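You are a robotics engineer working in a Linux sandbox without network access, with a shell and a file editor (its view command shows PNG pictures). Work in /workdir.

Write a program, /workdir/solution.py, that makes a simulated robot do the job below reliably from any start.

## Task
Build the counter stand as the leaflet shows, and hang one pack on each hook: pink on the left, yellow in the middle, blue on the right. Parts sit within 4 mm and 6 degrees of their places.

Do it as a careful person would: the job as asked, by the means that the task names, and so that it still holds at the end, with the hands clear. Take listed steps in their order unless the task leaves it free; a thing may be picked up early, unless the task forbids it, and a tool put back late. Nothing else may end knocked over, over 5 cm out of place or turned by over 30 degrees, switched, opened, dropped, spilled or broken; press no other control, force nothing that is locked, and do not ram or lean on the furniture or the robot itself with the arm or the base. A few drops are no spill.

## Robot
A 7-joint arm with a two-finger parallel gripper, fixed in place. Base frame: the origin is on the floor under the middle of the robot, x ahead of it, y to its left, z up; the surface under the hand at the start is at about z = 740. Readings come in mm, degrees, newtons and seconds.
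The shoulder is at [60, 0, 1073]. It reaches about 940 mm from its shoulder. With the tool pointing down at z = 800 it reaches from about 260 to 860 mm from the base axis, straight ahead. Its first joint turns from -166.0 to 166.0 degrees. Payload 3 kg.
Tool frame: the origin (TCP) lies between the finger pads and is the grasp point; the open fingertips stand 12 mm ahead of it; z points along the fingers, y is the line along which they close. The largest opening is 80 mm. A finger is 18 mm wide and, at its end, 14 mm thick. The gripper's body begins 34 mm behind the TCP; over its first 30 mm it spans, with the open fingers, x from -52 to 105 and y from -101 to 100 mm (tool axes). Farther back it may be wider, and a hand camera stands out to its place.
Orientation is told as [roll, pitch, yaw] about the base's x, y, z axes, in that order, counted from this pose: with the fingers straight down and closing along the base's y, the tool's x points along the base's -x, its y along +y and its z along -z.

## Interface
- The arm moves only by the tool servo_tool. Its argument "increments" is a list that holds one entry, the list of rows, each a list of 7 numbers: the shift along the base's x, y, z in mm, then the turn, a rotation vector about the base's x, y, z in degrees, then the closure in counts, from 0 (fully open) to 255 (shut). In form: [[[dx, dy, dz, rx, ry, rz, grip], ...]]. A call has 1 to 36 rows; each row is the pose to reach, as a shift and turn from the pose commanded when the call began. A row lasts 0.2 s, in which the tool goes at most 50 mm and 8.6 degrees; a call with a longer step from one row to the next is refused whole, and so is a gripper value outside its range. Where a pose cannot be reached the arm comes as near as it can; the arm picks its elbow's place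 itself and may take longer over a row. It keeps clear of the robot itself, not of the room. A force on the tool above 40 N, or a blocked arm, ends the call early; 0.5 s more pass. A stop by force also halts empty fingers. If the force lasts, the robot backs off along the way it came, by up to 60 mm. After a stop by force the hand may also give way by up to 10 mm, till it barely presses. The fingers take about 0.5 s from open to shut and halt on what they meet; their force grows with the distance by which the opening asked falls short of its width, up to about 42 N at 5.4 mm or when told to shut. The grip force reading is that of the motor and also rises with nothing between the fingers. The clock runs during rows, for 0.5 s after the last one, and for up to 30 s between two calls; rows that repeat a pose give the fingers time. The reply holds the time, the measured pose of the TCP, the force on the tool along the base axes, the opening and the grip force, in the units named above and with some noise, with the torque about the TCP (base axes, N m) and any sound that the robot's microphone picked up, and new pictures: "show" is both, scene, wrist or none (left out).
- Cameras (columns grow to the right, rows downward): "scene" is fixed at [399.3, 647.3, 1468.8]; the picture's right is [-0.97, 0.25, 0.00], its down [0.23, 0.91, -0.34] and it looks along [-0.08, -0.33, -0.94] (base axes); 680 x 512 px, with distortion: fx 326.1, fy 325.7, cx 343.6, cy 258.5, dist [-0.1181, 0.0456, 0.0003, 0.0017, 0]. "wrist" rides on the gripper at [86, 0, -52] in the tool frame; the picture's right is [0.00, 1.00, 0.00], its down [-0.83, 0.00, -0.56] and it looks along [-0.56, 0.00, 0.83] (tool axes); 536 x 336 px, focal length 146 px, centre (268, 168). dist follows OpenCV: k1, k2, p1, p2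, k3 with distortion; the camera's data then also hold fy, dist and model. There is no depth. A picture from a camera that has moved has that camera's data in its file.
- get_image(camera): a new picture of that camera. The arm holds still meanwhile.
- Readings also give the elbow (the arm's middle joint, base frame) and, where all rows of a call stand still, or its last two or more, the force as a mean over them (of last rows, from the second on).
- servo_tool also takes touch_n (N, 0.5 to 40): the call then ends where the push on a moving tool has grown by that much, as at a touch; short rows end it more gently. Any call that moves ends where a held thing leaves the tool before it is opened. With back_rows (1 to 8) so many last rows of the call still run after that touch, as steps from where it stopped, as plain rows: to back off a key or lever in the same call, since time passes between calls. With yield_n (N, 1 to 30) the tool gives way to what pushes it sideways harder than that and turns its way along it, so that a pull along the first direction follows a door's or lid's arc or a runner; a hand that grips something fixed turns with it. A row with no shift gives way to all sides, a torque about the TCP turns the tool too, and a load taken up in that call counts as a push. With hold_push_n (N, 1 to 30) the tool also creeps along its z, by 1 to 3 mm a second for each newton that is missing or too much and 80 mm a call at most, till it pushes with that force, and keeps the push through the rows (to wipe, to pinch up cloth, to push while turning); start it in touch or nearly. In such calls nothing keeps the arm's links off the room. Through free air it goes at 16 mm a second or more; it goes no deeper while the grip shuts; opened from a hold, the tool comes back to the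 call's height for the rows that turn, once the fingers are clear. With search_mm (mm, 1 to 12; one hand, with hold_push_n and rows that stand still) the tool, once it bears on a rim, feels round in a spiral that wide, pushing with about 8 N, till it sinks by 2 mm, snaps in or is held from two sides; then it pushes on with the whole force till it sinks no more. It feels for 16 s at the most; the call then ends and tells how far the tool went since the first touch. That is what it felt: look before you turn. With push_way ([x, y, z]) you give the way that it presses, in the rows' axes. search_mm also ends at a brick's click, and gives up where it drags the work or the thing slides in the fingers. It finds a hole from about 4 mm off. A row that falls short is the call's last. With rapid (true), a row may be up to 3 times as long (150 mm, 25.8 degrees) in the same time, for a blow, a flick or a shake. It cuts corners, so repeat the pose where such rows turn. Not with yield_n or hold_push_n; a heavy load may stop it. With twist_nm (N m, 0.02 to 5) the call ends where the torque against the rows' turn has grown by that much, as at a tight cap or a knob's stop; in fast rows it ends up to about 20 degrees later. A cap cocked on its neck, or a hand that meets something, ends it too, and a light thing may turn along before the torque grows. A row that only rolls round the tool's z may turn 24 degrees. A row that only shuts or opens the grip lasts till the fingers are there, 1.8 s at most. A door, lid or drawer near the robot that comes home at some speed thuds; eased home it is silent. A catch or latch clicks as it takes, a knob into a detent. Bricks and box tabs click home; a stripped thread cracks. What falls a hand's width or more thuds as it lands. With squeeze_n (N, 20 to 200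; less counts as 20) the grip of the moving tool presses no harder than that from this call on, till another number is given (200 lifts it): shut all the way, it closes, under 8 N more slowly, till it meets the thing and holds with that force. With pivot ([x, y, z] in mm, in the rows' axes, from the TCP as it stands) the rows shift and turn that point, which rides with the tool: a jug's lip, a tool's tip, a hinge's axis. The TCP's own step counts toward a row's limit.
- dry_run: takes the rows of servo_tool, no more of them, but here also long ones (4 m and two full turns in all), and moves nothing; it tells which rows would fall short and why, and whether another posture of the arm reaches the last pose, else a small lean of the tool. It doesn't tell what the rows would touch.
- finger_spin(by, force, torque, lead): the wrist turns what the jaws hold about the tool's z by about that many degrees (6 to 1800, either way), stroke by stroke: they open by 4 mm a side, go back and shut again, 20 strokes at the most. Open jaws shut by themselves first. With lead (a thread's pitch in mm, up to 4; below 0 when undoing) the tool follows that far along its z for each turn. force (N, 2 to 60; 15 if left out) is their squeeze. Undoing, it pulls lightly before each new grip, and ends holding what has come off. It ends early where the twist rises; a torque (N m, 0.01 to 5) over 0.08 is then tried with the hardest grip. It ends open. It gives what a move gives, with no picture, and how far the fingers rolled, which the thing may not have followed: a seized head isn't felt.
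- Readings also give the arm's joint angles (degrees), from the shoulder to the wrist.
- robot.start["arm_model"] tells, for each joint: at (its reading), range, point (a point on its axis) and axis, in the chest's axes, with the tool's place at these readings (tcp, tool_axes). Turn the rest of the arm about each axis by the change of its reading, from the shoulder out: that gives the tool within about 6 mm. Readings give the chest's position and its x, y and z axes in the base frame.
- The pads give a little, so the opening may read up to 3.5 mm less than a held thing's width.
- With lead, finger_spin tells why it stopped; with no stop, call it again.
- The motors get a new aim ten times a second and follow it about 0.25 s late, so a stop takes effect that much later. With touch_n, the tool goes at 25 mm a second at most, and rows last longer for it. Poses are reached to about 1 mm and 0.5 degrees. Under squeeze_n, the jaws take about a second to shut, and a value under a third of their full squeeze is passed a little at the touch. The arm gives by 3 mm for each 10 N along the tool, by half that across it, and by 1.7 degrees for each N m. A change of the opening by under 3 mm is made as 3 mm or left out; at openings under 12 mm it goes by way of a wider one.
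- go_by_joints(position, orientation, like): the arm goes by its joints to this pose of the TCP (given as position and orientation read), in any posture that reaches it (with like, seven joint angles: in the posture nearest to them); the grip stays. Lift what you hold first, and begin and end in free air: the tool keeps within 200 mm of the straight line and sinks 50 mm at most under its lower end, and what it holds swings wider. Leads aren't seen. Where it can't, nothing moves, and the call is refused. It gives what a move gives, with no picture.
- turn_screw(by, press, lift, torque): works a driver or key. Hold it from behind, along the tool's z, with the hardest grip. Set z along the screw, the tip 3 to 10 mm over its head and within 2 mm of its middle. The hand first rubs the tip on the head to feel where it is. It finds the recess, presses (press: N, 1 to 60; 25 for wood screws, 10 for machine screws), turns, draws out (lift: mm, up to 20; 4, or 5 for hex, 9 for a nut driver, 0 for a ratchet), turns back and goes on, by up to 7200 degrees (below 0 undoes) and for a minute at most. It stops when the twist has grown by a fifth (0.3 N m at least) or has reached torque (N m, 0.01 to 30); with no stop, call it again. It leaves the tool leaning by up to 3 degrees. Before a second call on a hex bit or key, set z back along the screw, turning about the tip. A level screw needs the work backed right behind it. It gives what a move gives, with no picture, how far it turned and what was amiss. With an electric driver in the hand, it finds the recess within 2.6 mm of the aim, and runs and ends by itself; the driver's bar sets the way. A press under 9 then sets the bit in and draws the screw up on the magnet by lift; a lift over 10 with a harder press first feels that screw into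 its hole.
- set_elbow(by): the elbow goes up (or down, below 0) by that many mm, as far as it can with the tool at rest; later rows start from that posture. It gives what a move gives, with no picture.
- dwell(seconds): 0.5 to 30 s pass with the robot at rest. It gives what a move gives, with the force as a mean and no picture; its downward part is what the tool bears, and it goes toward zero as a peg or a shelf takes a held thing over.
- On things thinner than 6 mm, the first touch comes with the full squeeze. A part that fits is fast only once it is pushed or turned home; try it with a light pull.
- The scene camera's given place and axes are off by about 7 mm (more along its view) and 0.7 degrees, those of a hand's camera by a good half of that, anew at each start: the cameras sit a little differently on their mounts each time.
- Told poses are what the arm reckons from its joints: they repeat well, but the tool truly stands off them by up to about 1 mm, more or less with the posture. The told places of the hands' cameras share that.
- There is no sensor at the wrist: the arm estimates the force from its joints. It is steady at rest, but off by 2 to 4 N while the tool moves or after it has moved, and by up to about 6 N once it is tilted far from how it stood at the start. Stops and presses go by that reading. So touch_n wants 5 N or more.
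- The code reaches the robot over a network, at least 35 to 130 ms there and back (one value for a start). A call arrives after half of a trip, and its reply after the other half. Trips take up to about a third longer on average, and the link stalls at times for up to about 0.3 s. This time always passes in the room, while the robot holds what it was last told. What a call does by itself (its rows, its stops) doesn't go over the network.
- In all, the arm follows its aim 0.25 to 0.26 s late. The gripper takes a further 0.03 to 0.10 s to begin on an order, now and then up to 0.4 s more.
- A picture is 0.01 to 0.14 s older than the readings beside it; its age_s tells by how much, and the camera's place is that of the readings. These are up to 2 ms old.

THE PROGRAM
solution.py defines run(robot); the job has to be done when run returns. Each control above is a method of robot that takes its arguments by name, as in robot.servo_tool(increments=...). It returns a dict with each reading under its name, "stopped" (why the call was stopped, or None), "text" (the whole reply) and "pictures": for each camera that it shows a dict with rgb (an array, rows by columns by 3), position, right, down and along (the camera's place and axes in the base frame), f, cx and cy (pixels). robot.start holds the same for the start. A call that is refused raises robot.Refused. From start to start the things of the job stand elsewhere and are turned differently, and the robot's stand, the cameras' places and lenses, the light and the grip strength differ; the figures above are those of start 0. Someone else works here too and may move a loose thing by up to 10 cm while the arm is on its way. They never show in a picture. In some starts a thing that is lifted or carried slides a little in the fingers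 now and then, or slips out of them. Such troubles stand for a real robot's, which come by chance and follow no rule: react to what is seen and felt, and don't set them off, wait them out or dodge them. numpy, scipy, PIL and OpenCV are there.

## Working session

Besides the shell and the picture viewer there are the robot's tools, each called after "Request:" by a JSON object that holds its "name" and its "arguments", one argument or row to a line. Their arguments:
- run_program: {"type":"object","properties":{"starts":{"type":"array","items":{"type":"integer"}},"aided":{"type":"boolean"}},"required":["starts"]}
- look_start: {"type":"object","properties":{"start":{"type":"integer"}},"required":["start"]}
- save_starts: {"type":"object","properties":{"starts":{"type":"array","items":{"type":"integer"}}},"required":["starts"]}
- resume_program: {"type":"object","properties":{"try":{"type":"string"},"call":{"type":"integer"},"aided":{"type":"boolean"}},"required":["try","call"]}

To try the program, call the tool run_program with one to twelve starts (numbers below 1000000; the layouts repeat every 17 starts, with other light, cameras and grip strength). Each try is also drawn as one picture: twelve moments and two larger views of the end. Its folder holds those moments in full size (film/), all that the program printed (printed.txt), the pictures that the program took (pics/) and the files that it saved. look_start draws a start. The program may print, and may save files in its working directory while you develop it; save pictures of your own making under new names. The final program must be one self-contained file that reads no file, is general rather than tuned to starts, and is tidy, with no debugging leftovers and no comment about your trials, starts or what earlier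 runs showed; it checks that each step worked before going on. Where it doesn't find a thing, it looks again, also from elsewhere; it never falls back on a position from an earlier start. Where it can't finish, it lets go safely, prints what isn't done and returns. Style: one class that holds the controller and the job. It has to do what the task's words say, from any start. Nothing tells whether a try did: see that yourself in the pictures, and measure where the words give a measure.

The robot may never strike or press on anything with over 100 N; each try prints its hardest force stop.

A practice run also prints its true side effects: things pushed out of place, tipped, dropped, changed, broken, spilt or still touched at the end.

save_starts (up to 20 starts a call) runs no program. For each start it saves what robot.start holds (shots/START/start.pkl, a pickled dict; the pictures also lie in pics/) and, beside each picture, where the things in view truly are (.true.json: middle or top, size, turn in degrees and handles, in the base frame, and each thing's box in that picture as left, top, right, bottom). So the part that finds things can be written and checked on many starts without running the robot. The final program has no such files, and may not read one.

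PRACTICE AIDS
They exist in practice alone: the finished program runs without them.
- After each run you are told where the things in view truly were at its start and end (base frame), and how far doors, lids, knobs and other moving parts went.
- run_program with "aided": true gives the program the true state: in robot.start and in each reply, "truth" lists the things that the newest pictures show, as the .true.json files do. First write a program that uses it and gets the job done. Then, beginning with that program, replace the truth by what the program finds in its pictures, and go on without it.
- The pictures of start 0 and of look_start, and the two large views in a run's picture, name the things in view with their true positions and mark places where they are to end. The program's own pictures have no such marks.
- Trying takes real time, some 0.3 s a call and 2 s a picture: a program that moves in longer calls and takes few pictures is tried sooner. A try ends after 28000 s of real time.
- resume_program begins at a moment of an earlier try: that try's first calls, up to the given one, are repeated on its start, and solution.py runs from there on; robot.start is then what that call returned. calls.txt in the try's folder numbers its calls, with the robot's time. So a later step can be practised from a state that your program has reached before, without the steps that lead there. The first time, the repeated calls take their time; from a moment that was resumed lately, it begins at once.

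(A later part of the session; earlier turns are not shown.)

```bash
cd /workdir/src; cat d_motion*
```

```text
    # ------------------------------------------------------------------ the arm's model

    def _chain(self, joints):
        """For rows of joint angles: the tool's pose, and each joint's point and axis."""
        arm = self.arm
        turns = Rotation.from_rotvec(((joints - arm.zero)[..., None] * arm.axes).reshape(-1, 3), degrees=True)
        links = np.tile(np.eye(4), (len(joints), 8, 1, 1))
        links[:, 0] = inv(self.frame)
        links[:, 1:, :3, :3] = turns.as_matrix().reshape(-1, 7, 3, 3)
        links[:, 1:, :3, 3] = arm.points - (links[:, 1:, :3, :3] @ arm.points[..., None])[..., 0]
        for i in range(1, 8):
            links[:, i] = links[:, i - 1] @ links[:, i]
        points, axes = ((links[:, :7, :3, :3] @ rows[..., None])[..., 0] for rows in (arm.points, arm.axes))
        return links[:, 7] @ arm.tool, points + links[:, :7, :3, 3], axes

    def _follow(self, paths, joints, free=np.ones(7)):
        """The joints, the arm's balls and its ease (below 0 it fails) as the tool follows each of many paths."""
        tool, points, axes = self._chain(joints)
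        record = []
        for targets in paths.swapaxes(0, 1):
            error = difference(tool, targets) * np.repeat([0.001, np.pi / 180], 3)
            effect = np.concatenate([np.cross(axes, tool[:, None, :3, 3] - points) / 1000, axes], 2) * free[:, None]
            step = effect @ np.linalg.solve(effect.swapaxes(1, 2) @ effect + 1e-5 * np.eye(6), error[..., None])
            joints = joints + np.clip(np.degrees(step[..., 0]), -25, 25)
            tool, points, axes = self._chain(joints)
            wrist, along = points[:, None, 4], tool[:, None, :3, 2]
            outwards = np.cross(along, axes[:, None, 5])
            balls = [wrist + FOREARM[:, :1] * axes[:, None, 5] + FOREARM[:, 1:2] * axes[:, None, 4],
                     wrist + WRIST[:, :1] * outwards + WRIST[:, 1:2] * along]
            ease = np.minimum(joints - self.arm.low, self.arm.high - joints) * EASE_PER_DEGREE
            ease = np.minimum(ease.min(1), 25 - 5 * norm(tool[:, :3, 3] - targets[:, :3, 3], axis=1))
            record.append((joints, np.concatenate(balls, 1), ease))
        return [np.stack(column, 1) for column in zip(*record)]

    def _posture(self, tools):
        """The joints that give these poses of the tool with the elbow at its highest."""
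        places = self.frame @ tools @ DOWN
        joints = np.tile(self.arm.zero * (0, 1, 0, 1, 0, 1, 0), (len(tools), 1))
        joints[:, 0] = np.degrees(np.arctan2(places[:, 1, 3], places[:, 0, 3] - self.arm.points[0, 0]))
        joints[:, 6] = joints[:, 0] - heading(places)
        starts = self._chain(joints)[0]
        legs = difference(starts, tools)
        paths = np.array([moved(start, np.outer(np.minimum(np.arange(1, 15) / 12, 1), leg))
                          for start, leg in zip(starts, legs)])
        joints = self._follow(paths, joints, np.array([1, 1, 0, 1, 1, 1, 1]))[0][:, -1]
        middle = (self.arm.low[6] + self.arm.high[6]) / 2
        joints[:, 6] = (joints[:, 6] - middle + 180) % 360 + middle - 180
        return joints

    def _clearance(self, paths, joints, openings, floor, without=None, load=None):
        """The gap that the hand, the arm and a load keep to all else at each step of each path.

        The fingers are to stay above the floor; the rest keeps above the holders' plates as well.
        """
        count = max(map(len, paths))
        paths = np.array([path[np.minimum(np.arange(count), len(path) - 1)] for path in paths])
        _, balls, ease = self._follow(paths, np.broadcast_to(joints, (len(paths), 7)))
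        mounts = shifts(hand_solids(np.broadcast_to(openings, len(paths))).mean(2))
        halves = HAND_HALVES
        if load:
            mounts = np.concatenate([mounts, np.tile(self.grip @ shifts(load.shape.centres), (len(paths), 1, 1, 1))], 1)
            halves = np.vstack([halves, load.shape.halves])
        boxes = (paths[:, :, None] @ mounts[:, None]).reshape(-1, len(halves), 4, 4)
        centres = np.concatenate([boxes[..., :3, 3], balls.reshape(len(boxes), -1, 3)], 1)
        radii = np.r_[norm(halves, axis=1), FOREARM[:, 2] + 4, WRIST[:, 2] + 2]
        depths = np.tile(radii, (len(boxes), 1))
        depths[:, :len(halves)] = (np.abs(boxes[..., 2, :3]) * halves).sum(2)
        floors = np.full(len(radii), max(floor, PLATES))
        floors[np.flatnonzero(HAND_SIDES)] = floor
        gaps = np.minimum(centres[..., 2] - depths - floors, ROOMY)
        fixtures = [Record(shape=body, pose=inv(self.frame) @ shifts(point))
                    for body, point in ((TRUNK, self.arm.points[1]), (SCENE_CAMERA, self.scene_camera))]
        for body in fixtures + [thing for thing in self.things if thing is not self.held and thing is not without]:
            local = transform(inv(body.pose), centres)
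            step, part = np.nonzero(point_gaps(local - body.shape.middle, body.shape.size / 2) - radii < gaps)
            offsets = local[step, part, None] - body.shape.centres
            near = point_gaps(offsets, body.shape.halves) - radii[part, None]
            pair, solid = np.nonzero((near < ROOMY) & (part < len(halves))[:, None])
            axes = body.pose[:3, :3].T @ boxes[step[pair], part[pair], :3, :3]
            near[pair, solid] = box_gaps(offsets[pair, solid], axes, halves[part[pair]], body.shape.halves[solid])
            gaps[step, part] = np.minimum(gaps[step, part], near.min(1))
        return np.minimum(gaps.min(1).reshape(ease.shape), ease)

    def _room_at(self, points):
        """How far the table is bare all round the spots under these points."""
        cells = np.clip((points[..., :2] - TABLE[:, 0]) // MAP_CELL, 0, np.subtract(self.room.shape, 1)).astype(int)
        return self.room[cells[..., 0], cells[..., 1]]

    def _turns(self, goal):
        """The tool's poses as the joints go evenly to a goal; a tool that turns like that keeps them in range."""
        start, end = np.array(self.reply["joint angles"]), self._posture(goal[None])[0]
        between = np.linspace(start, end, 2 + int(np.abs(end - start)[4:].max() / 40))[1:]
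        return np.array([self.tool, *self._chain(between)[0][:-1], goal])

    @staticmethod
    def _routes(turns):
        """Ways through free air, the shortest first, as (length, knots); a knot is a point and a share of the turns."""
        (ax, ay, az), (bx, by, bz) = turns[[0, -1], :3, 3]
        angle = norm(difference(turns[:-1], turns[1:])[:, 3:], axis=1).sum()
        routes = []
        heights = [max(az, bz) + rise for rise in (0, 35, 70, 120, 180, 240, 300, 360)]
        lanes = [(ax, bx), (-115, -115), (-165, -165), (-220, -220)]
        for height, (near, far), plumb, shares in itertools.product(
                heights[:2] + [height for height in heights[2:] if height < 480], lanes, (500, 70, 10),
                [(0, 1), (1, 1), (0, 0)]):
            if height - min(az, bz) > plumb or plumb == 500:
                knots = np.array([(ax, ay, az, 0), (ax, ay, min(height, az + plumb), 0), (near, ay, height, shares[0]),
                                  (far, by, height, shares[1]), (bx, by, min(height, bz + plumb), 1), (bx, by, bz, 1)])
                routes.append((norm(np.diff(knots * (1, 1, 1, angle), axis=0), axis=1).sum(), knots))
        return sorted(routes, key=lambda route: route[0])

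    @staticmethod
    def _corners(knots, turns):
        """The poses of a route."""
        corners = [turns[0]]
        for a, b in zip(knots, knots[1:]):
            for *point, share in np.linspace(a, b, len(turns) if b[3] > a[3] else 2)[1:]:
                corners.append(turns[round(share * (len(turns) - 1))].copy())
                corners[-1][:3, 3] = point
        return corners

    def _cheapest(self, routes, turns, leeway):
        """The poses of a short and roomy route that is tight, if at all, only at its ends; or None.

        A load is carried over bare table rather than over other things.
        """
        best, least = None, np.inf
        while routes and routes[0][0] < least:
            batch, routes = routes[:24], routes[24:]
            corners = [self._corners(knots, turns) for _, knots in batch]
            paths = [interpolate(poses, 20, 7) for poses in corners]
            gaps = self._clearance(paths, self.reply["joint angles"], max(self.opening, self.reply["opening"]),
                                   CLUTTER, load=self.held)
            for (length, _), poses, path, gap in zip(batch, corners, paths, gaps):
                gap = gap[:len(path)]
                needed = np.minimum(np.maximum.accumulate(gap), np.maximum.accumulate(gap[::-1])[::-1])
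                cost = length + 1.5 * ((ROOMY - gap) ** 2).sum()
                if self.held:
                    spots = (path @ self.grip @ shifts(self.held.shape.middle))[:, :3, 3]
                    cost += norm(np.diff(spots[:, :2], axis=0), axis=1) @ ramp(self._room_at(spots[1:]), 50, 10)
                if (gap > np.minimum(needed, 6) - leeway).all() and gap[-1] > -23 - leeway and cost < least:
                    best, least = poses[1:], cost
        return best

    def _plan(self, goal):
        turns = self._turns(goal)
        return self._cheapest(self._routes(turns), turns, 2)

    def _way_out(self):
        """The poses of the roomiest way that leads to one side and then up into free air."""
        here, sides = np.r_[self.tool[:3, 3], 0], range(-120, 121, 40)
        routes = [(norm(step), np.array([here, here + (*step, 0), (*here[:2] + step[:2], max(here[2], 430), 1)]))
                  for step in sorted(lattice(sides, sides, (0, 40)), key=norm)]
        return self._cheapest(routes, np.array([self.tool] * 2), np.inf)

    # ------------------------------------------------------------------ moving

    @staticmethod
    def _tool_in_robot(reply):
        return pose(*reply["position"], *reply["orientation"]) @ DOWN

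    @property
    def tool(self):
        return inv(self.frame) @ self._tool_in_robot(self.reply)

    def _servo(self, poses, **options):
        """Sends one call's rows, and keeps track of what is held."""
        steps = difference(self._tool_in_robot(self.reply), self.frame @ poses)
        closure = round(255 * (1 - self.opening / 80))
        self.reply = self.robot.servo_tool(increments=[[[*step, closure] for step in steps.tolist()]], **options)
        if self.held:
            self.held.pose = self.tool @ self.grip
            if self.reply["opening"] < 0.8:
                lost, self.held = self.held, None
                lost.pose[2, 3] -= transform(lost.pose, lost.shape.corners)[:, 2].min()
                lost.sure = False
                raise RuntimeError(f"the {lost.name} slipped out of the fingers")

    def _run(self, corners, stride, **options):
        """Moves the tool through poses, and tells whether it came to the last one unhindered."""
        rows = interpolate([self.tool, *corners], stride, 7.5, pause=True)
        rows = np.concatenate([rows[1:], rows[-1:]])
        while len(rows):
            turned = norm(difference(self.tool, rows[:36])[:, 3:], axis=1) > 165
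            count = turned.argmax() if turned.any() else len(turned)
            self._servo(rows[:count], **options)
            if self.reply["stopped"] or norm(self.tool[:3, 3] - rows[count - 1, :3, 3]) > 5:
                return False
            rows = rows[count:]
        return True

    def _feel(self, goal, stride=5):
        """Moves slowly, stops at a touch, and tells whether the tool got there or nearly."""
        return self._run([goal], stride, touch_n=8) or norm(self.tool[:3, 3] - goal[:3, 3]) < 2.5

    def _set_opening(self, opening, **options):
        self.opening = opening
        self._servo(np.array([self.tool] * 3), **options)

    def _raise_elbow(self):
        elbow = self._chain(self._posture(self.tool[None]))[1][0, 3]
        if norm(transform(self.frame, elbow[None]) - self.reply["elbow"]) > 35:
            self.reply = self.robot.set_elbow(by=100)

    def _go(self, corners, **options):
        if not self._run(corners, 30 if self.held else 42, **options):
            raise RuntimeError("the arm was stopped on its way")
        self._raise_elbow()

    def _travel(self, goal):
        """Goes to a pose, if need be by way of a point high before the stand; tells whether there is a free way."""
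        for _ in range(3):
            if corners := self._plan(goal):
                self._go(corners)
                return True
            if norm(difference(self.tool, HOME)) < 5:
                break
            if corners := self._plan(HOME):
                self._go(corners)
            else:
                self._go(self._way_out(), touch_n=12)
        return False
```

```bash
cd /workdir/src; sed -n 1,300p e_job*
```

```text
    # ------------------------------------------------------------------ looking

    def _photo(self, camera="wrist"):
        return self._view(self.robot.get_image(camera=camera), camera)

    def _roomy(self, goals):
        """Whether the hand can stand freely at each of these poses."""
        opening = max(self.opening, self.reply["opening"])
        return self._clearance(goals[:, None], self._posture(goals), opening, CLUTTER)[:, 0] > 12

    def _look_from(self, goals):
        """Takes a picture from each of the poses that the hand can get to."""
        return [self._photo() for goal in goals[self._roomy(goals)] if self._travel(goal)]

    def _look_at(self, point, distance, count):
        """Takes pictures of a point from well spread sides, from farther off where there is no room."""
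        pitches, yaws, scales = lattice((-20, 0, 20), range(0, 360, 30), (1, 1.3, 1.7)).T
        turns = stations(*((*point, pitch, yaw) for pitch, yaw in zip(pitches, yaws)))
        goals = turns @ shifts(-self.mount[:3, 3] - np.outer(scales * distance, SIGHT))
        sights, eyes = goals[:, :3, :3] @ SIGHT, (goals @ self.mount)[:, :3, 3]
        covered = [any(hidden(np.array([point]) - 15 * sight, eye, other)[0] for other in self._others())
                   for sight, eye in zip(sights, eyes)]
        wrists = self._posture(goals)[:, 6]
        merits = np.where(self._roomy(goals), -scales - covered - np.abs(wrists) / 1000, -np.inf)
        chosen, novelty = [], np.ones(len(goals))
        for _ in range(count):
            chosen.append((merits + novelty + 0.1 * sights[:, 2]).argmax())
            novelty = np.minimum(novelty, norm(sights - sights[chosen[-1]], axis=1))
            merits[chosen[-1]] = -np.inf
        return self._look_from(goals[sorted(chosen, key=lambda k: wrists[k] * -self.reply["joint angles"][6])])

    def _rebase(self, base, views):
        """Makes the base's measured pose the origin of the stand's frame."""
        self.frame, base.pose = self.frame @ base.pose, np.eye(4)
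        for view in views:
            self._aim(view)
            view.colours = None

    def _find_base(self):
        """Finds the base, calibrates the hand's camera on it, and gives the pictures taken for that."""
        self.frame, self.eye, self.hand_rim, self.things = pose(z=TABLE_HEIGHT), np.eye(4), 31, []
        if self.mishap:
            self._run([pose(rz=-np.copysign(25, self.tool[1, 3])) @ self.tool], 30)
        self.things = self._find_standing("base", [self._photo("scene"), self._photo()], ((150, 950), (-800, 800)))
        if not self.things or self.things[0].score < 0.3:
            raise RuntimeError("the base was not found")
        base, kind, spread = self.things[0], KINDS["base"], (10, 10, 1, 0.005, 0.005, 2)
        base.pose = pose(*base.pose[:2, 3], rz=heading(base.pose))
        self._rebase(base, [])
        views = self._look_from(OVERVIEW if self.tool[1, 3] < 0 else OVERVIEW[::-1])
        if len(views) < 2:
            raise RuntimeError("the base is out of reach")
        white = self._shade(kind.marks[0][1], views)
        table = self._shade(BASE_RIM, views) / white
        self.white, self.table_tint = white / white[1], np.log(table / table[1])
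        base.pose = self._climb(kind, base.pose, base.pose, (12, 12, 0, 0, 0, 2), views, self._layers(views, []))
        self._fit(base, views, base.pose, spread, (4, 3, 3, 2, 1.5, 1.5), calibrate=True)
        self.hand_rim = 7
        self._rebase(base, views)
        if self._match(base, views) < 0.3:
            raise RuntimeError("the base was not found")
        views += self._look_from(BASE_VIEWS)
        self._fit(base, views, base.pose, spread, (4, 3, 2, 1.5, 1.5, 1), calibrate=True)
        self._rebase(base, views)
        return views

    def _survey(self):
        """Finds the base, the parts that stand ready, and where the table is bare."""
        views = self._find_base() + self._look_from(STOCK_VIEWS)
        for name, count in COUNTS.items():
            while count:
                found = [thing for thing in self._find_standing(name, views, TABLE, count) if thing.score > FAIR_SCORE]
                if not found:
                    break
                count -= len(found)
                self.things += found
                for thing in found:
                    thing.sure = max(thing.score, self._match(thing, views) - 0.1) > 0.47 or name not in HANDLING
        self.things += [new_thing("holder", thing.pose, body=HOLDERS[thing.name])
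                        for thing in self._others() if thing.name in HOLDERS]
        cells = lattice(*(np.arange(low, high, MAP_CELL) for low, high in TABLE), 0)[:, None]
        bare = np.max([self._share("table", cells, [view], self._layers([view], [])) for view in views], 0) > 0.5
        bare = np.pad(bare.reshape(self.room.shape)[1:-1, 1:-1].astype(np.uint8), 1)
        self.room = MAP_CELL * cv2.distanceTransform(bare, cv2.DIST_L2, 3)
        self._list_missing()
        self.mishap = None

    def _list_missing(self):
        """Notes the parts that are still to be found."""
        for name in HANDLING:
            for _ in range(COUNTS[name] - sum(thing.name == name for thing in self.things)):
                self.things.append(new_thing(name, pose(*SEARCH_SPOTS[0], -POST_LENGTH)))
                self.things[-1].sure = False

    def _open(self):
        """The places, in their order, that are empty and could bear a part."""
        return (place for place in self.places if not place.thing and all(support.thing for support in place.supports))

    def _doubt(self, thing):
        """Marks a part as one that has to be found anew."""
        thing.sure = False
        for place in self.places:
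            if place.thing is thing:
                place.thing = None

    def _measure(self, thing, views, spread, pivot=None, earlier=()):
        """Measures a part anew, doubts it if the views don't show it there, and tells whether they do."""
        before = thing.pose
        self._fit(thing, [*earlier, *views], middle_of(thing) if pivot is None else pivot, spread, (5, 3, 2, 1.5, 1.5))
        thing.views = [*earlier, *views]
        if self._match(thing, views) < LEAST_MATCH:
            thing.pose = before
            self._doubt(thing)
        return thing.sure

    def _sightings(self, thing):
        """Seeks a part where it was last and then all over the table; yields what a close look finds."""
        last, tried = middle_of(thing)[:3, 3], []
        likely = [thing.origin, *(self._goal(place) for place in self._open() if place.name == thing.name)]
        spots = [(*spot, thing.shape.middle[2]) for spot in (last[:2], *SEARCH_SPOTS)]
        for spot in [last] * int(last[2] > spots[0][2] + 40) + spots:
            views = self._look_at(spot, 300 + thing.shape.size[2] / 4, 3)
            guesses = self._find_fallen(thing.name, views, thing.pose, likely)[:2]
            while guesses:
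                guess = guesses.pop(0)
                middle = middle_of(guess)[:3, 3]
                if guess.score < 0.25 or any(norm(middle - point) < 20 for point in tried):
                    continue
                tried.append(middle)
                thing.pose = guess.pose
                views = self._look_at(middle, 150 + thing.shape.size.max() / 6, 4)
                for found in self._find_fallen(thing.name, views, guess.pose, likely)[:1]:
                    if norm(middle_of(found)[:3, 3] - middle) < 35:
                        yield found
                    elif found.score > FAIR_SCORE:
                        guesses.insert(0, found)

    def _locate(self, thing):
        """Replaces a doubted part by its first clear sighting, or else by the best one if that is fair."""
        best = None
        for found in self._sightings(thing):
            best = found if not best or found.score > best.score else best
            if best.score > CLEAR_SCORE:
                break
        self.things = [other for other in self.things if other is not thing]
        if best and best.score > FAIR_SCORE:
            best.astray = True
            self.things.append(best)

    def _take_stock(self):
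        """After a mishap checks all parts; finds those in doubt, and sees which places are filled."""
        if self.mishap:
            views = self._look_from(OVERVIEW if self.tool[1, 3] < 0 else OVERVIEW[::-1])
            for thing in self._others():
                if thing.name in HANDLING and self._match(thing, views) < LEAST_MATCH:
                    self._doubt(thing)
            self.mishap = None
        for thing in [thing for thing in self.things if not thing.sure]:
            self._locate(thing)
        for place in self._open():
            place.thing = next((thing for thing in self._loose(place.name) if self._sits(thing, place)), None)

    # ------------------------------------------------------------------ choosing a move

    def _loose(self, name=None):
        """The known parts, of one kind or of all, that are not in a place."""
        return [thing for thing in self._others() if thing.name in HANDLING and name in (None, thing.name)
                and not any(place.thing is thing for place in self.places)]

    def _efforts(self, thing, at, entry, grasps, roll=0):
        """What each grasp costs on a part at a pose (endless where there is no room), and the wrist's angle."""
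        tools = at @ grasps.pose @ pose(rx=roll)
        costs, wrists = np.full(len(tools), np.inf), np.zeros(len(tools))
        able = (tools[:, 2, 2] < LEVEL) & (grasps.sink * roll == 0)
        if able.any():
            steps = interpolate([*around(at, entry), at], 26, 7) @ inv(at)
            paths = np.concatenate([steps @ tools[able, None],
                                    tools[able, None] @ interpolate([np.eye(4), BACK], 26, 7)[1:]], 1)
            joints = self._posture(paths[:, 0])
            gaps = self._clearance(paths, joints, opening_for(thing, grasps.width[able], roll), 0, thing).min(1)
            costs[able], wrists[able] = np.where(gaps > -1, cramp(gaps), np.inf), joints[:, 6]
        return costs, wrists

    def _can_shift(self, thing, start, shift):
        """Whether a part runs into nothing as it is shifted from a pose."""
        gaps = separation(thing, shifts(np.linspace((0, 0, 0), shift, 14)) @ start, self._others(thing))
        return gaps.min() > gaps[0] - 3.5

    def _takes(self, thing, grasps, wrists=0):
        """The ways to take a part as it lies, one for each grasp that has room."""
        if not self._can_shift(thing, thing.pose, LIFT[:3, 3]):
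            return []
        ways = list(itertools.product(HANDLING[thing.name].rolls, (0, 180) if thing.kind.two_faced else (0,)))
        costs = []
        for roll, flip in ways:
            at = thing.pose @ pose(rz=flip)
            efforts, turned = self._efforts(thing, at, [LIFT], grasps, roll)
            for snag in self.snags:
                offs = difference(snag, at @ grasps.pose @ pose(rx=roll))
                efforts += 10 * np.exp(-((offs / 16) ** 2).sum(1))
            costs.append(efforts + grasps.cost + abs(roll) / 2.5 + np.abs(turned - wrists) / 200)
        return [Record(thing=thing, index=k, grasp=grasps[k], strain=cost, cost=cost, roll=ways[way][0],
                       flip=ways[way][1], stop=None, shift=None, frees=None)
                for k, (cost, way) in enumerate(zip(np.min(costs, 0), np.argmin(costs, 0))) if cost < np.inf]

    def _direct_move(self, thing, goal, usual=False):
        """The best move that brings a part straight into its place, or None."""
        grasps = HANDLING[thing.name].usual if usual else grasps_for(thing)
        efforts, wrists = self._efforts(thing, goal, HANDLING[thing.name].entry[:-1], grasps)
        able = efforts < np.inf
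        moves = self._takes(thing, grasps[able], wrists[able]) if able.any() else []
        for move in moves:
            move.cost += efforts[able][move.index]
        return min(moves, key=lambda move: move.cost, default=None)

    def _stops(self, thing, rests, avoid=None):
        """Poses in which a part can be set down on bare table or on an upright, with their costs."""
        spots = lattice(*(np.arange(low, high, 30) for low, high in TABLE), 0)
        taken = cKDTree(np.vstack([transform(other.pose, other.shape.points) for other in self._others(thing)]))
        stops = []
        for yaw in range(0, 360, 30):
            for rest in rests:
                poses = shifts(spots) @ pose(rz=yaw) @ rest
                points = transform(poses, thing.shape.points[::4])
                room = np.minimum(self._room_at(points), taken.query(points, distance_upper_bound=50)[0]).min(1)
                if avoid is not None:
                    room = np.minimum(room, cKDTree(avoid).query(points)[0].min(1) - 110)
                costs = norm(spots[:, :2] - PARKING, axis=1) / 60 + np.maximum(50 - room, 0) / 10
                stops += [(poses[k], costs[k]) for k in np.argsort(costs + 1000 * (room < 20))[:2] if room[k] >= 20]
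            stops += [(post.thing.pose @ pose(z=POST_LENGTH, rz=yaw) @ perch, 6)
                      for post in self.places[:2] if post.thing for perch in HANDLING[thing.name].perches]
        others = [other for other in self._others(thing) if other.name != "upright" or other.astray]
        return [(stop, cost) for stop, cost in stops
                if not any(overlap(Record(shape=thing.shape, pose=stop), other) for other in others)]

    def _stopover_move(self, thing, goal=None, avoid=None):
        """The best move that sets a part down so that it can go on to its goal, or at least be stood up; or None."""
        way, grasps, best = HANDLING[thing.name], grasps_for(thing), None
        moves = sorted(self._takes(thing, grasps), key=lambda move: move.cost)[:40]
        onward = np.where(way.grasps.pose[:, 2, 2] < -0.6, 60, np.inf)
        if goal is None:
            onward[:len(way.usual)] = 0
        else:
            onward = np.minimum(onward, self._efforts(thing, goal, way.entry[:-1], way.grasps)[0])
        onward += way.grasps.cost
        for stop, cost in self._stops(thing, way.rests, avoid) if moves else ():
            costs = self._efforts(thing, stop, SET_DOWN[:-1], grasps[[move.index for move in moves]])[0]
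            costs += [move.cost + cost for move in moves]
            if costs.min() < (best.cost if best else np.inf):
                later = np.argsort(onward + 1000 * ((stop @ way.grasps.pose)[:, 2, 2] > LEVEL))[:40]
                costs += (self._efforts(thing, stop, [LIFT], way.grasps[later])[0] + onward[later]).min()
            if costs.min() < (best.cost if best else np.inf):
                best = Record(**{**vars(moves[costs.argmin()]), "cost": costs.min(), "stop": stop})
        return best

    def _clearing_move(self, thing, goal):
        """The move that sets aside a loose neighbour which keeps a part from its goal, or None."""
        points = np.vstack([transform(at, thing.shape.points) for at in (thing.pose, goal)])
        neighbours = sorted((other for other in self._loose() if other is not thing), key=lambda other: norm(
            points[:, None] - transform(other.pose, other.shape.points[::3]), axis=2).min())
        things = self.things
        for count in range(1, min(len(neighbours), 4) + 1):
            self.things = [other for other in things if all(other is not gone for gone in neighbours[:count])]
            freed = self._direct_move(thing, goal) or self._stopover_move(thing, goal)
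            self.things = things
            for neighbour in neighbours[count - 1::-1] if freed else ():
                if move := self._stopover_move(neighbour, avoid=points):
                    move.frees = thing
                    return move
        return None

    def _press_costs(self, thing, tools, shift):
        """What it costs to press on a part with the tool at each of these poses and to drag it."""
        back = interpolate([np.eye(4), BACK], 26, 7)
        slide = shifts(np.linspace((0, 0, 0), shift, 2 + int(norm(shift) / 20)))
        paths = np.concatenate([tools[:, None] @ back[::-1], slide @ tools[:, None], slide[-1] @ tools[:, None] @ back], 1)
        gaps = self._clearance(paths, self._posture(paths[:, 0]), 0, 0, thing).min(1)
        levers = norm(tools[:, :2, 3] - middle_of(thing)[:2, 3], axis=1)
        return np.where(gaps > -1, cramp(gaps) + levers / 40 + 8 * (1 + tools[:, 2, 2]), np.inf)

    def _drag_move(self, thing):
        """The best move that presses on a part and drags it to where it is easier to take, or None."""
        grasps, middle, moves = grasps_for(thing), middle_of(thing)[:3, 3], []
        tops = np.array([top_over(thing, spot) for spot in HANDLING[thing.name].spots])
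        tools = (shifts(tops)[:, None] @ PRESSES).reshape(-1, 4, 4)
        costs = self._press_costs(thing, tools, np.zeros(3))
        tools = tools[np.argsort(costs + 6 * self.random.random(len(costs)))[:min(30, np.isfinite(costs).sum())]]
        table = cv2.convexHull(np.float32(np.argwhere(self.room) * MAP_CELL + TABLE[:, 0]))
        for shift in DRAGS if len(tools) else ():
            margin = cv2.pointPolygonTest(table, (middle + shift)[:2], True)
            if margin < 50 or not self._can_shift(thing, thing.pose, shift):
                continue
            costs, end = self._press_costs(thing, tools, shift), pose(*shift) @ thing.pose
            if costs.min() < np.inf:
                strains = self._efforts(thing, end, [LIFT], grasps)[0] + grasps.cost
                strain = min(strains.min(), HOPELESS) if self._can_shift(thing, end, LIFT[:3, 3]) else HOPELESS
                room = np.minimum(self._room_at(transform(end, thing.shape.points)), 50).mean()
                repeats = sum(np.exp(-(norm(middle + shift - aim) / 40) ** 2) for aim in self.dragged)
                moves.append(Record(thing=thing, tool=tools[costs.argmin()], shift=shift, strain=strain,
```

```bash
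cd /workdir/src; sed -n 301,600p e_job*
```

```text
                                    cost=costs.min() + norm(shift) / 40 - room / 6 + 15 * repeats))
        return min(moves, key=lambda move: move.cost + move.strain, default=None)

    def _easy_move(self, thing, goal):
        """The move that brings a part on; one that lies awkwardly is dragged first, if that promises to help."""
        moves = [self._direct_move(thing, goal)]
        if not moves[0] or moves[0].strain > STRAINED:
            moves.append(self._stopover_move(thing, goal))
        moves = [move for move in moves if move]
        strain = min([HOPELESS, *(move.strain + 4 * len(self.snags) for move in moves)])
        if strain > STRAINED and thing.pose[2, 3] < CRADLE_FLOORS[0]:
            drag = self._drag_move(thing)
            if drag and drag.strain + 7 * len(self.dragged) < strain - 5:
                return drag
        return min(moves, key=lambda move: move.cost + 10 * (move.stop is not None), default=None)

    def _choose(self, place):
        """The next move for a place.  Stray parts go first; hooks for the right side come from the right."""
        goal, loose = self._goal(place), self._loose(place.name)
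        strays, ready = ([thing for thing in loose if thing.astray == astray] for astray in (True, False))
        side = -1 if goal[1, 3] < -20 and place.name == "hook" else 1
        usual = partial(self._direct_move, usual=True)
        for things, plan in [*itertools.product((strays, ready), (usual, self._easy_move)),
                             (loose, self._clearing_move), (strays, lambda thing, _: self._drag_move(thing))]:
            if moves := [move for thing in things if (move := plan(thing, goal))]:
                return min(moves, key=lambda move: move.cost + side * norm(move.thing.pose[:2, 3] * (3, 1)) / 80)
        place.tries += 4
        for thing in loose:
            self._doubt(thing)
        raise RuntimeError(f"no {place.name} can be taken")

    # ------------------------------------------------------------------ handling

    def _bring(self, goal):
        if not self._travel(goal):
            raise RuntimeError("there is no free way")

    def _take(self, move):
        """Looks at a part from just above, grips it and lifts it."""
        thing, grasp = move.thing, move.grasp
        thing.origin = thing.pose = thing.pose @ pose(rz=move.flip)
        rolled = grasp.pose @ pose(rx=move.roll)
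        self.snags.append(thing.pose @ rolled)
        self.opening = opening_for(thing, grasp.width, move.roll)
        self._bring(thing.pose @ rolled @ BACK)
        spread = (3, 3, 3, 2, 2, 2) if thing.astray else (3, 3, 1, 0.5, 1, 2)
        if not self._measure(thing, [self._photo()], spread, earlier=thing.views):
            self.snags.pop()
            raise RuntimeError(f"the {thing.name} is no longer where it was")
        tool = thing.pose @ rolled
        if not (self._feel(tool @ pose(z=-40)) and self._feel(tool, 3)):
            self._abandon(thing, f"the fingers met something on their way to the {thing.name}")
        if grasp.sink:
            self._feel(tool @ pose(z=grasp.sink), 1)
            self._run([self.tool @ pose(z=-0.4)], 1)
        self._set_opening(0, squeeze_n=20 if grasp.width > 30 else 200)
        if not max(0.4 * grasp.width, 0.95 * grasp.width - 3.5) < self.reply["opening"] < grasp.width + 2:
            self._set_opening(opening_for(thing, grasp.width, move.roll))
            self._abandon(thing, f"the fingers missed the {thing.name}")
        snags, self.snags = self.snags[:-1], []
        off = difference(np.eye(4), inv(self.tool) @ tool)
        self.held, self.held_width = thing, grasp.width
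        self.grip = from_twist(off * (1, 0, 1, 0, 1, 0)) @ inv(grasp.pose)
        if not self._run([LIFT @ self.tool], 8, touch_n=25):
            self.snags = [*snags, tool]
            self._run([tool], 4, touch_n=12)
            self._release()
            self._doubt(thing)
            raise RuntimeError(f"the {thing.name} did not come free")

    def _drag(self, move):
        """Presses on a part with the shut fingers and drags it along."""
        thing, self.opening = move.thing, 0
        self.dragged.append(middle_of(thing)[:3, 3] + move.shift)
        self._bring(move.tool @ BACK)
        self._doubt(thing)
        if self._feel(move.tool @ pose(z=-15)) and not self._feel(pose(z=-10) @ move.tool, 1):
            self._run([pose(*move.shift) @ self.tool], 5, hold_push_n=6, push_way=[0, 0, -1], touch_n=18)
        thing.pose = pose(*(self.tool - move.tool)[:2, 3]) @ thing.pose
        self._feel(self.tool @ BACK, 8)
        self.snags = []

    def _abandon(self, thing, reason):
        self._feel(self.tool @ BACK)
        self._doubt(thing)
        raise RuntimeError(reason)

    def _release(self):
        """Opens the fingers and draws them back."""
        thing, self.held = self.held, None
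        self._set_opening(opening_for(thing, self.held_width))
        self._feel(self.tool @ BACK, 8)

    def _gauge(self, view):
        """Measures how the part sits in the fingers; it may have slid down between them."""
        thing, tool = self.held, self.tool
        self.hand = Record(pose=tool, shape=shape(*[("clear", s) for s in hand_solids(self.held_width + 0.2)[:7]]))
        self._fit(thing, [view], tool, (0.01, 0.5, 0.01, 0.5, 0.01, 0.5), (3, 2, 1.5))
        way = tool[:3, :3] @ (-tool[2, 0], 0, 0.1 - tool[2, 2])
        way /= norm(way)
        starts, merits = shifts(np.outer(SLIDES, way)) @ thing.pose, []
        for thing.pose in starts:
            merits.append(self._agreement(thing, view, way))
        thing.pose = starts[np.argmax(merits * np.where(SLIDES < 2, 1, 0.9))]
        self._fit(thing, [view], tool, (1.5, 0.3, 0.7, 0.3, 1.5, 0.3))
        self.grip = inv(tool) @ thing.pose

    def _set_down(self, stop):
        """Lowers the held part till it touches, and lets go of it."""
        thing = self.held
        self._bring(around(stop, SET_DOWN)[0] @ inv(self.grip))
        self._gauge(self._photo())
        above, near, below = around(stop, SET_DOWN) @ inv(self.grip)
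        if self._feel(above) and self._feel(near):
            self._feel(below, 1)
        thing.origin = thing.pose
        self._release()
        self._doubt(thing)

    def _unload(self):
        """Sets the held part down: in one of its rests, or as it is held, or at last on whatever is under it."""
        thing = self.held
        grasp = np.rec.array([(inv(self.grip), self.held_width, 0, 0)], GRASP)
        as_held = pose(*-middle_of(thing)[:2, 3], -transform(thing.pose, thing.shape.corners)[:, 2].min()) @ thing.pose
        for rests in (HANDLING[thing.name].rests, [as_held]):
            if not self.held:
                return
            stops = [(cost + self._efforts(thing, stop, SET_DOWN[:-1], grasp)[0][0], stop)
                     for stop, cost in self._stops(thing, rests)]
            cost, stop = min(stops, key=lambda entry: entry[0], default=(np.inf, None))
            if cost < np.inf:
                self._attempt(partial(self._set_down, stop))
        if self.held:
            self._feel(pose(z=-self.tool[2, 3]) @ self.tool, 3)
            self._release()
            self._doubt(thing)

    def _enter(self, path, height):
        """Feels along the way into a place, and tells whether the part got below a height; if not, it backs out."""
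        done = 0
        while done < len(path) - 1 and self._feel(path[done]):
            done += 1
        if done == len(path) - 1:
            self._feel(path[-1])
            if self.held.pose[2, 3] < height:
                return True
        self._run(path[:max(done, 1)][::-1], 8)
        return False

    def _put(self, place):
        """Brings the held part into its place, lets go and checks how it sits."""
        thing, way = self.held, HANDLING[place.name]
        self._bring(around(self._goal(place), way.entry)[0] @ inv(self.grip))
        for *nudge, slack in way.tries:
            view = self._photo()
            self._gauge(view)
            if len(place.supports) == 1:
                support = place.supports[0].thing
                if not self._measure(support, [view], (1, 1, 0.5, 0.3, 1, 0.5), earlier=support.views[-1:]):
                    raise RuntimeError(f"the {support.name} is no longer in its place")
            goal = self._goal(place)
            if self._enter(pose(*nudge) @ around(goal, way.entry) @ inv(self.grip), goal[2, 3] + slack):
                break
        else:
            raise RuntimeError(f"the {thing.name} did not go into its place")
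        self._release()
        thing.pose, thing.astray, place.thing, self.dragged = goal, False, thing, []
        self._check(place, [self._photo()], (2, 2, 1, 0.5, 2, 1))

    # ------------------------------------------------------------------ the job

    @staticmethod
    def _places():
        """The leaflet's steps in their order; a place's spot is given in the frame of what bears it."""
        def place(name, spot, *supports):
            places.append(Record(name=name, spot=np.array([spot], float), supports=supports, thing=None, tries=0))
            return places[-1]

        places = []
        posts = [place("upright", (0, side * POST_Y, SOCKET_FLOOR)) for side in SIDES]
        place("strip", (CHANNEL_X, 0, CHANNEL_FLOOR))
        for floor in CRADLE_FLOORS:
            bar = place("bar", (CRADLE_X, 0, floor), *posts)
            hooks = {colour: place("hook", (0, NOTCHES[colour], NOTCH_FLOOR), bar)
                     for colour in ("blue", "pink", "yellow")}
            for colour, hook in hooks.items():
                place(colour, (PACK_X, 0, ARM_TOP), hook)
        place("header", (0, 0, SLOT_FLOOR - HEADER_TAB), *posts)
        return places

    @staticmethod
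    def _goal(place):
        """The pose in which a part belongs, by the measured poses of what bears it."""
        bearers = [support.thing.pose for support in place.supports] or [np.eye(4)]
        points = transform(np.array(bearers), place.spot)[:, 0]
        if len(bearers) == 2:
            dx, dy, _ = points[0] - points[1]
            return pose(*points.mean(0), rz=np.degrees(np.arctan2(-dx, dy)))
        return pose(*points[0]) @ pose(z=-HOLE[1] if place.name in NOTCHES else 0)

    def _sits(self, thing, place):
        """Whether a part is in a place; a pack may hang anywhere along its hook."""
        if thing.kind.two_faced and thing.pose[0, 0] < 0:
            thing.pose = thing.pose @ pose(rz=180)
        anchor, limits = (pose(z=HOLE[1]), (24, 7, 4.5, 12, 12, 25)) if place.name in NOTCHES else (
            shifts(thing.shape.middle), (3.5, 3.5, 3.5, 6, 8, 6))
        return (np.abs(difference(self._goal(place) @ anchor, thing.pose @ anchor)) < limits).all()

    def _check(self, place, views, spread, pivot=None):
        """Measures the part in a place, and doubts it unless it sits there."""
        thing = place.thing
        if self._measure(thing, views, spread, pivot) and not self._sits(thing, place):
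            self._doubt(thing)

    def _measure_posts(self, posts):
        views = self._look_from(POST_VIEWS)
        for post in posts:
            post.thing.pose = self._goal(post)
            self._check(post, views, (0.4, 0.4, 0.5, 0.5, 0.5, 0.7), post.thing.pose @ pose(z=15))
        if not all(post.thing for post in posts):
            raise RuntimeError("an upright is not in its socket")

    def _free_hemmed_bar(self):
        """Sets a bar aside if the uprights would later stand in the way of taking it."""
        self._take_stock()
        bars, grasps = self._loose("bar"), HANDLING["bar"].usual
        costs, things = [], self.things
        for self.things in (things + [new_thing("upright", self._goal(post)) for post in self.places[:2]], things):
            costs.append([min((move.cost for move in self._takes(bar, grasps)), default=50) for bar in bars])
        for bar, after, before in zip(bars, *costs):
            if (after > before + 2 or bar.pose[0, 3] > 0) and (move := self._stopover_move(bar)):
                self._take(move)
                self._set_down(move.stop)
                self._take_stock()

    def _advance(self):
        """Makes one move for the first place that is open; with none left, inspects the whole stand."""
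        if self.held:
            self._unload()
        self._take_stock()
        place = next((place for place in self._open() if place.tries < TRIES), None)
        if place is None:
            return self._inspect()
        place.tries += 1
        if not self._loose(place.name):
            place.tries += 3
            return self._list_missing()
        if len(place.supports) == 2:
            self._measure_posts(place.supports)
        move = self._choose(place)
        if move.shift is not None:
            return self._drag(move)
        self._take(move)
        if move.frees:
            self._doubt(move.frees)
        return self._put(place) if move.stop is None else self._set_down(move.stop)

    def _inspect(self):
        views = self._look_from(FRONT_VIEWS)
        for place in self.places:
            if place.thing and all(support.thing for support in place.supports):
                spread = (8, 3, 1, 3, 3, 5) if place.name in NOTCHES else (1, 2, 1, 0.5, 1, 0.5)
                self._check(place, views, spread)
        self.inspected = all(thing.sure for thing in self.things)

    def _attempt(self, step):
        """Runs a step, and tells whether it went through."""
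        try:
            step()
        except (RuntimeError, ValueError, self.robot.Refused) as mishap:
            self.mishap = str(mishap)
            return False
        return True

    def build(self):
        if any(self._attempt(self._survey) for _ in range(5)):
            self._attempt(self._free_hemmed_bar)
            for _ in range(MOVES):
                if self._attempt(self._advance) and self.inspected:
                    break
            if self.held:
                self._attempt(self._unload)
            if not self.inspected:
                self._attempt(partial(self._bring, HOME))
        left = [place.name + " pack" * (place.name in NOTCHES) for place in self.places if not place.thing]
        print(f"Not done: {', '.join(left)}." if left else "The stand is built and the packs hang on their hooks.")


def run(robot):
    StandBuilder(robot).build()
```

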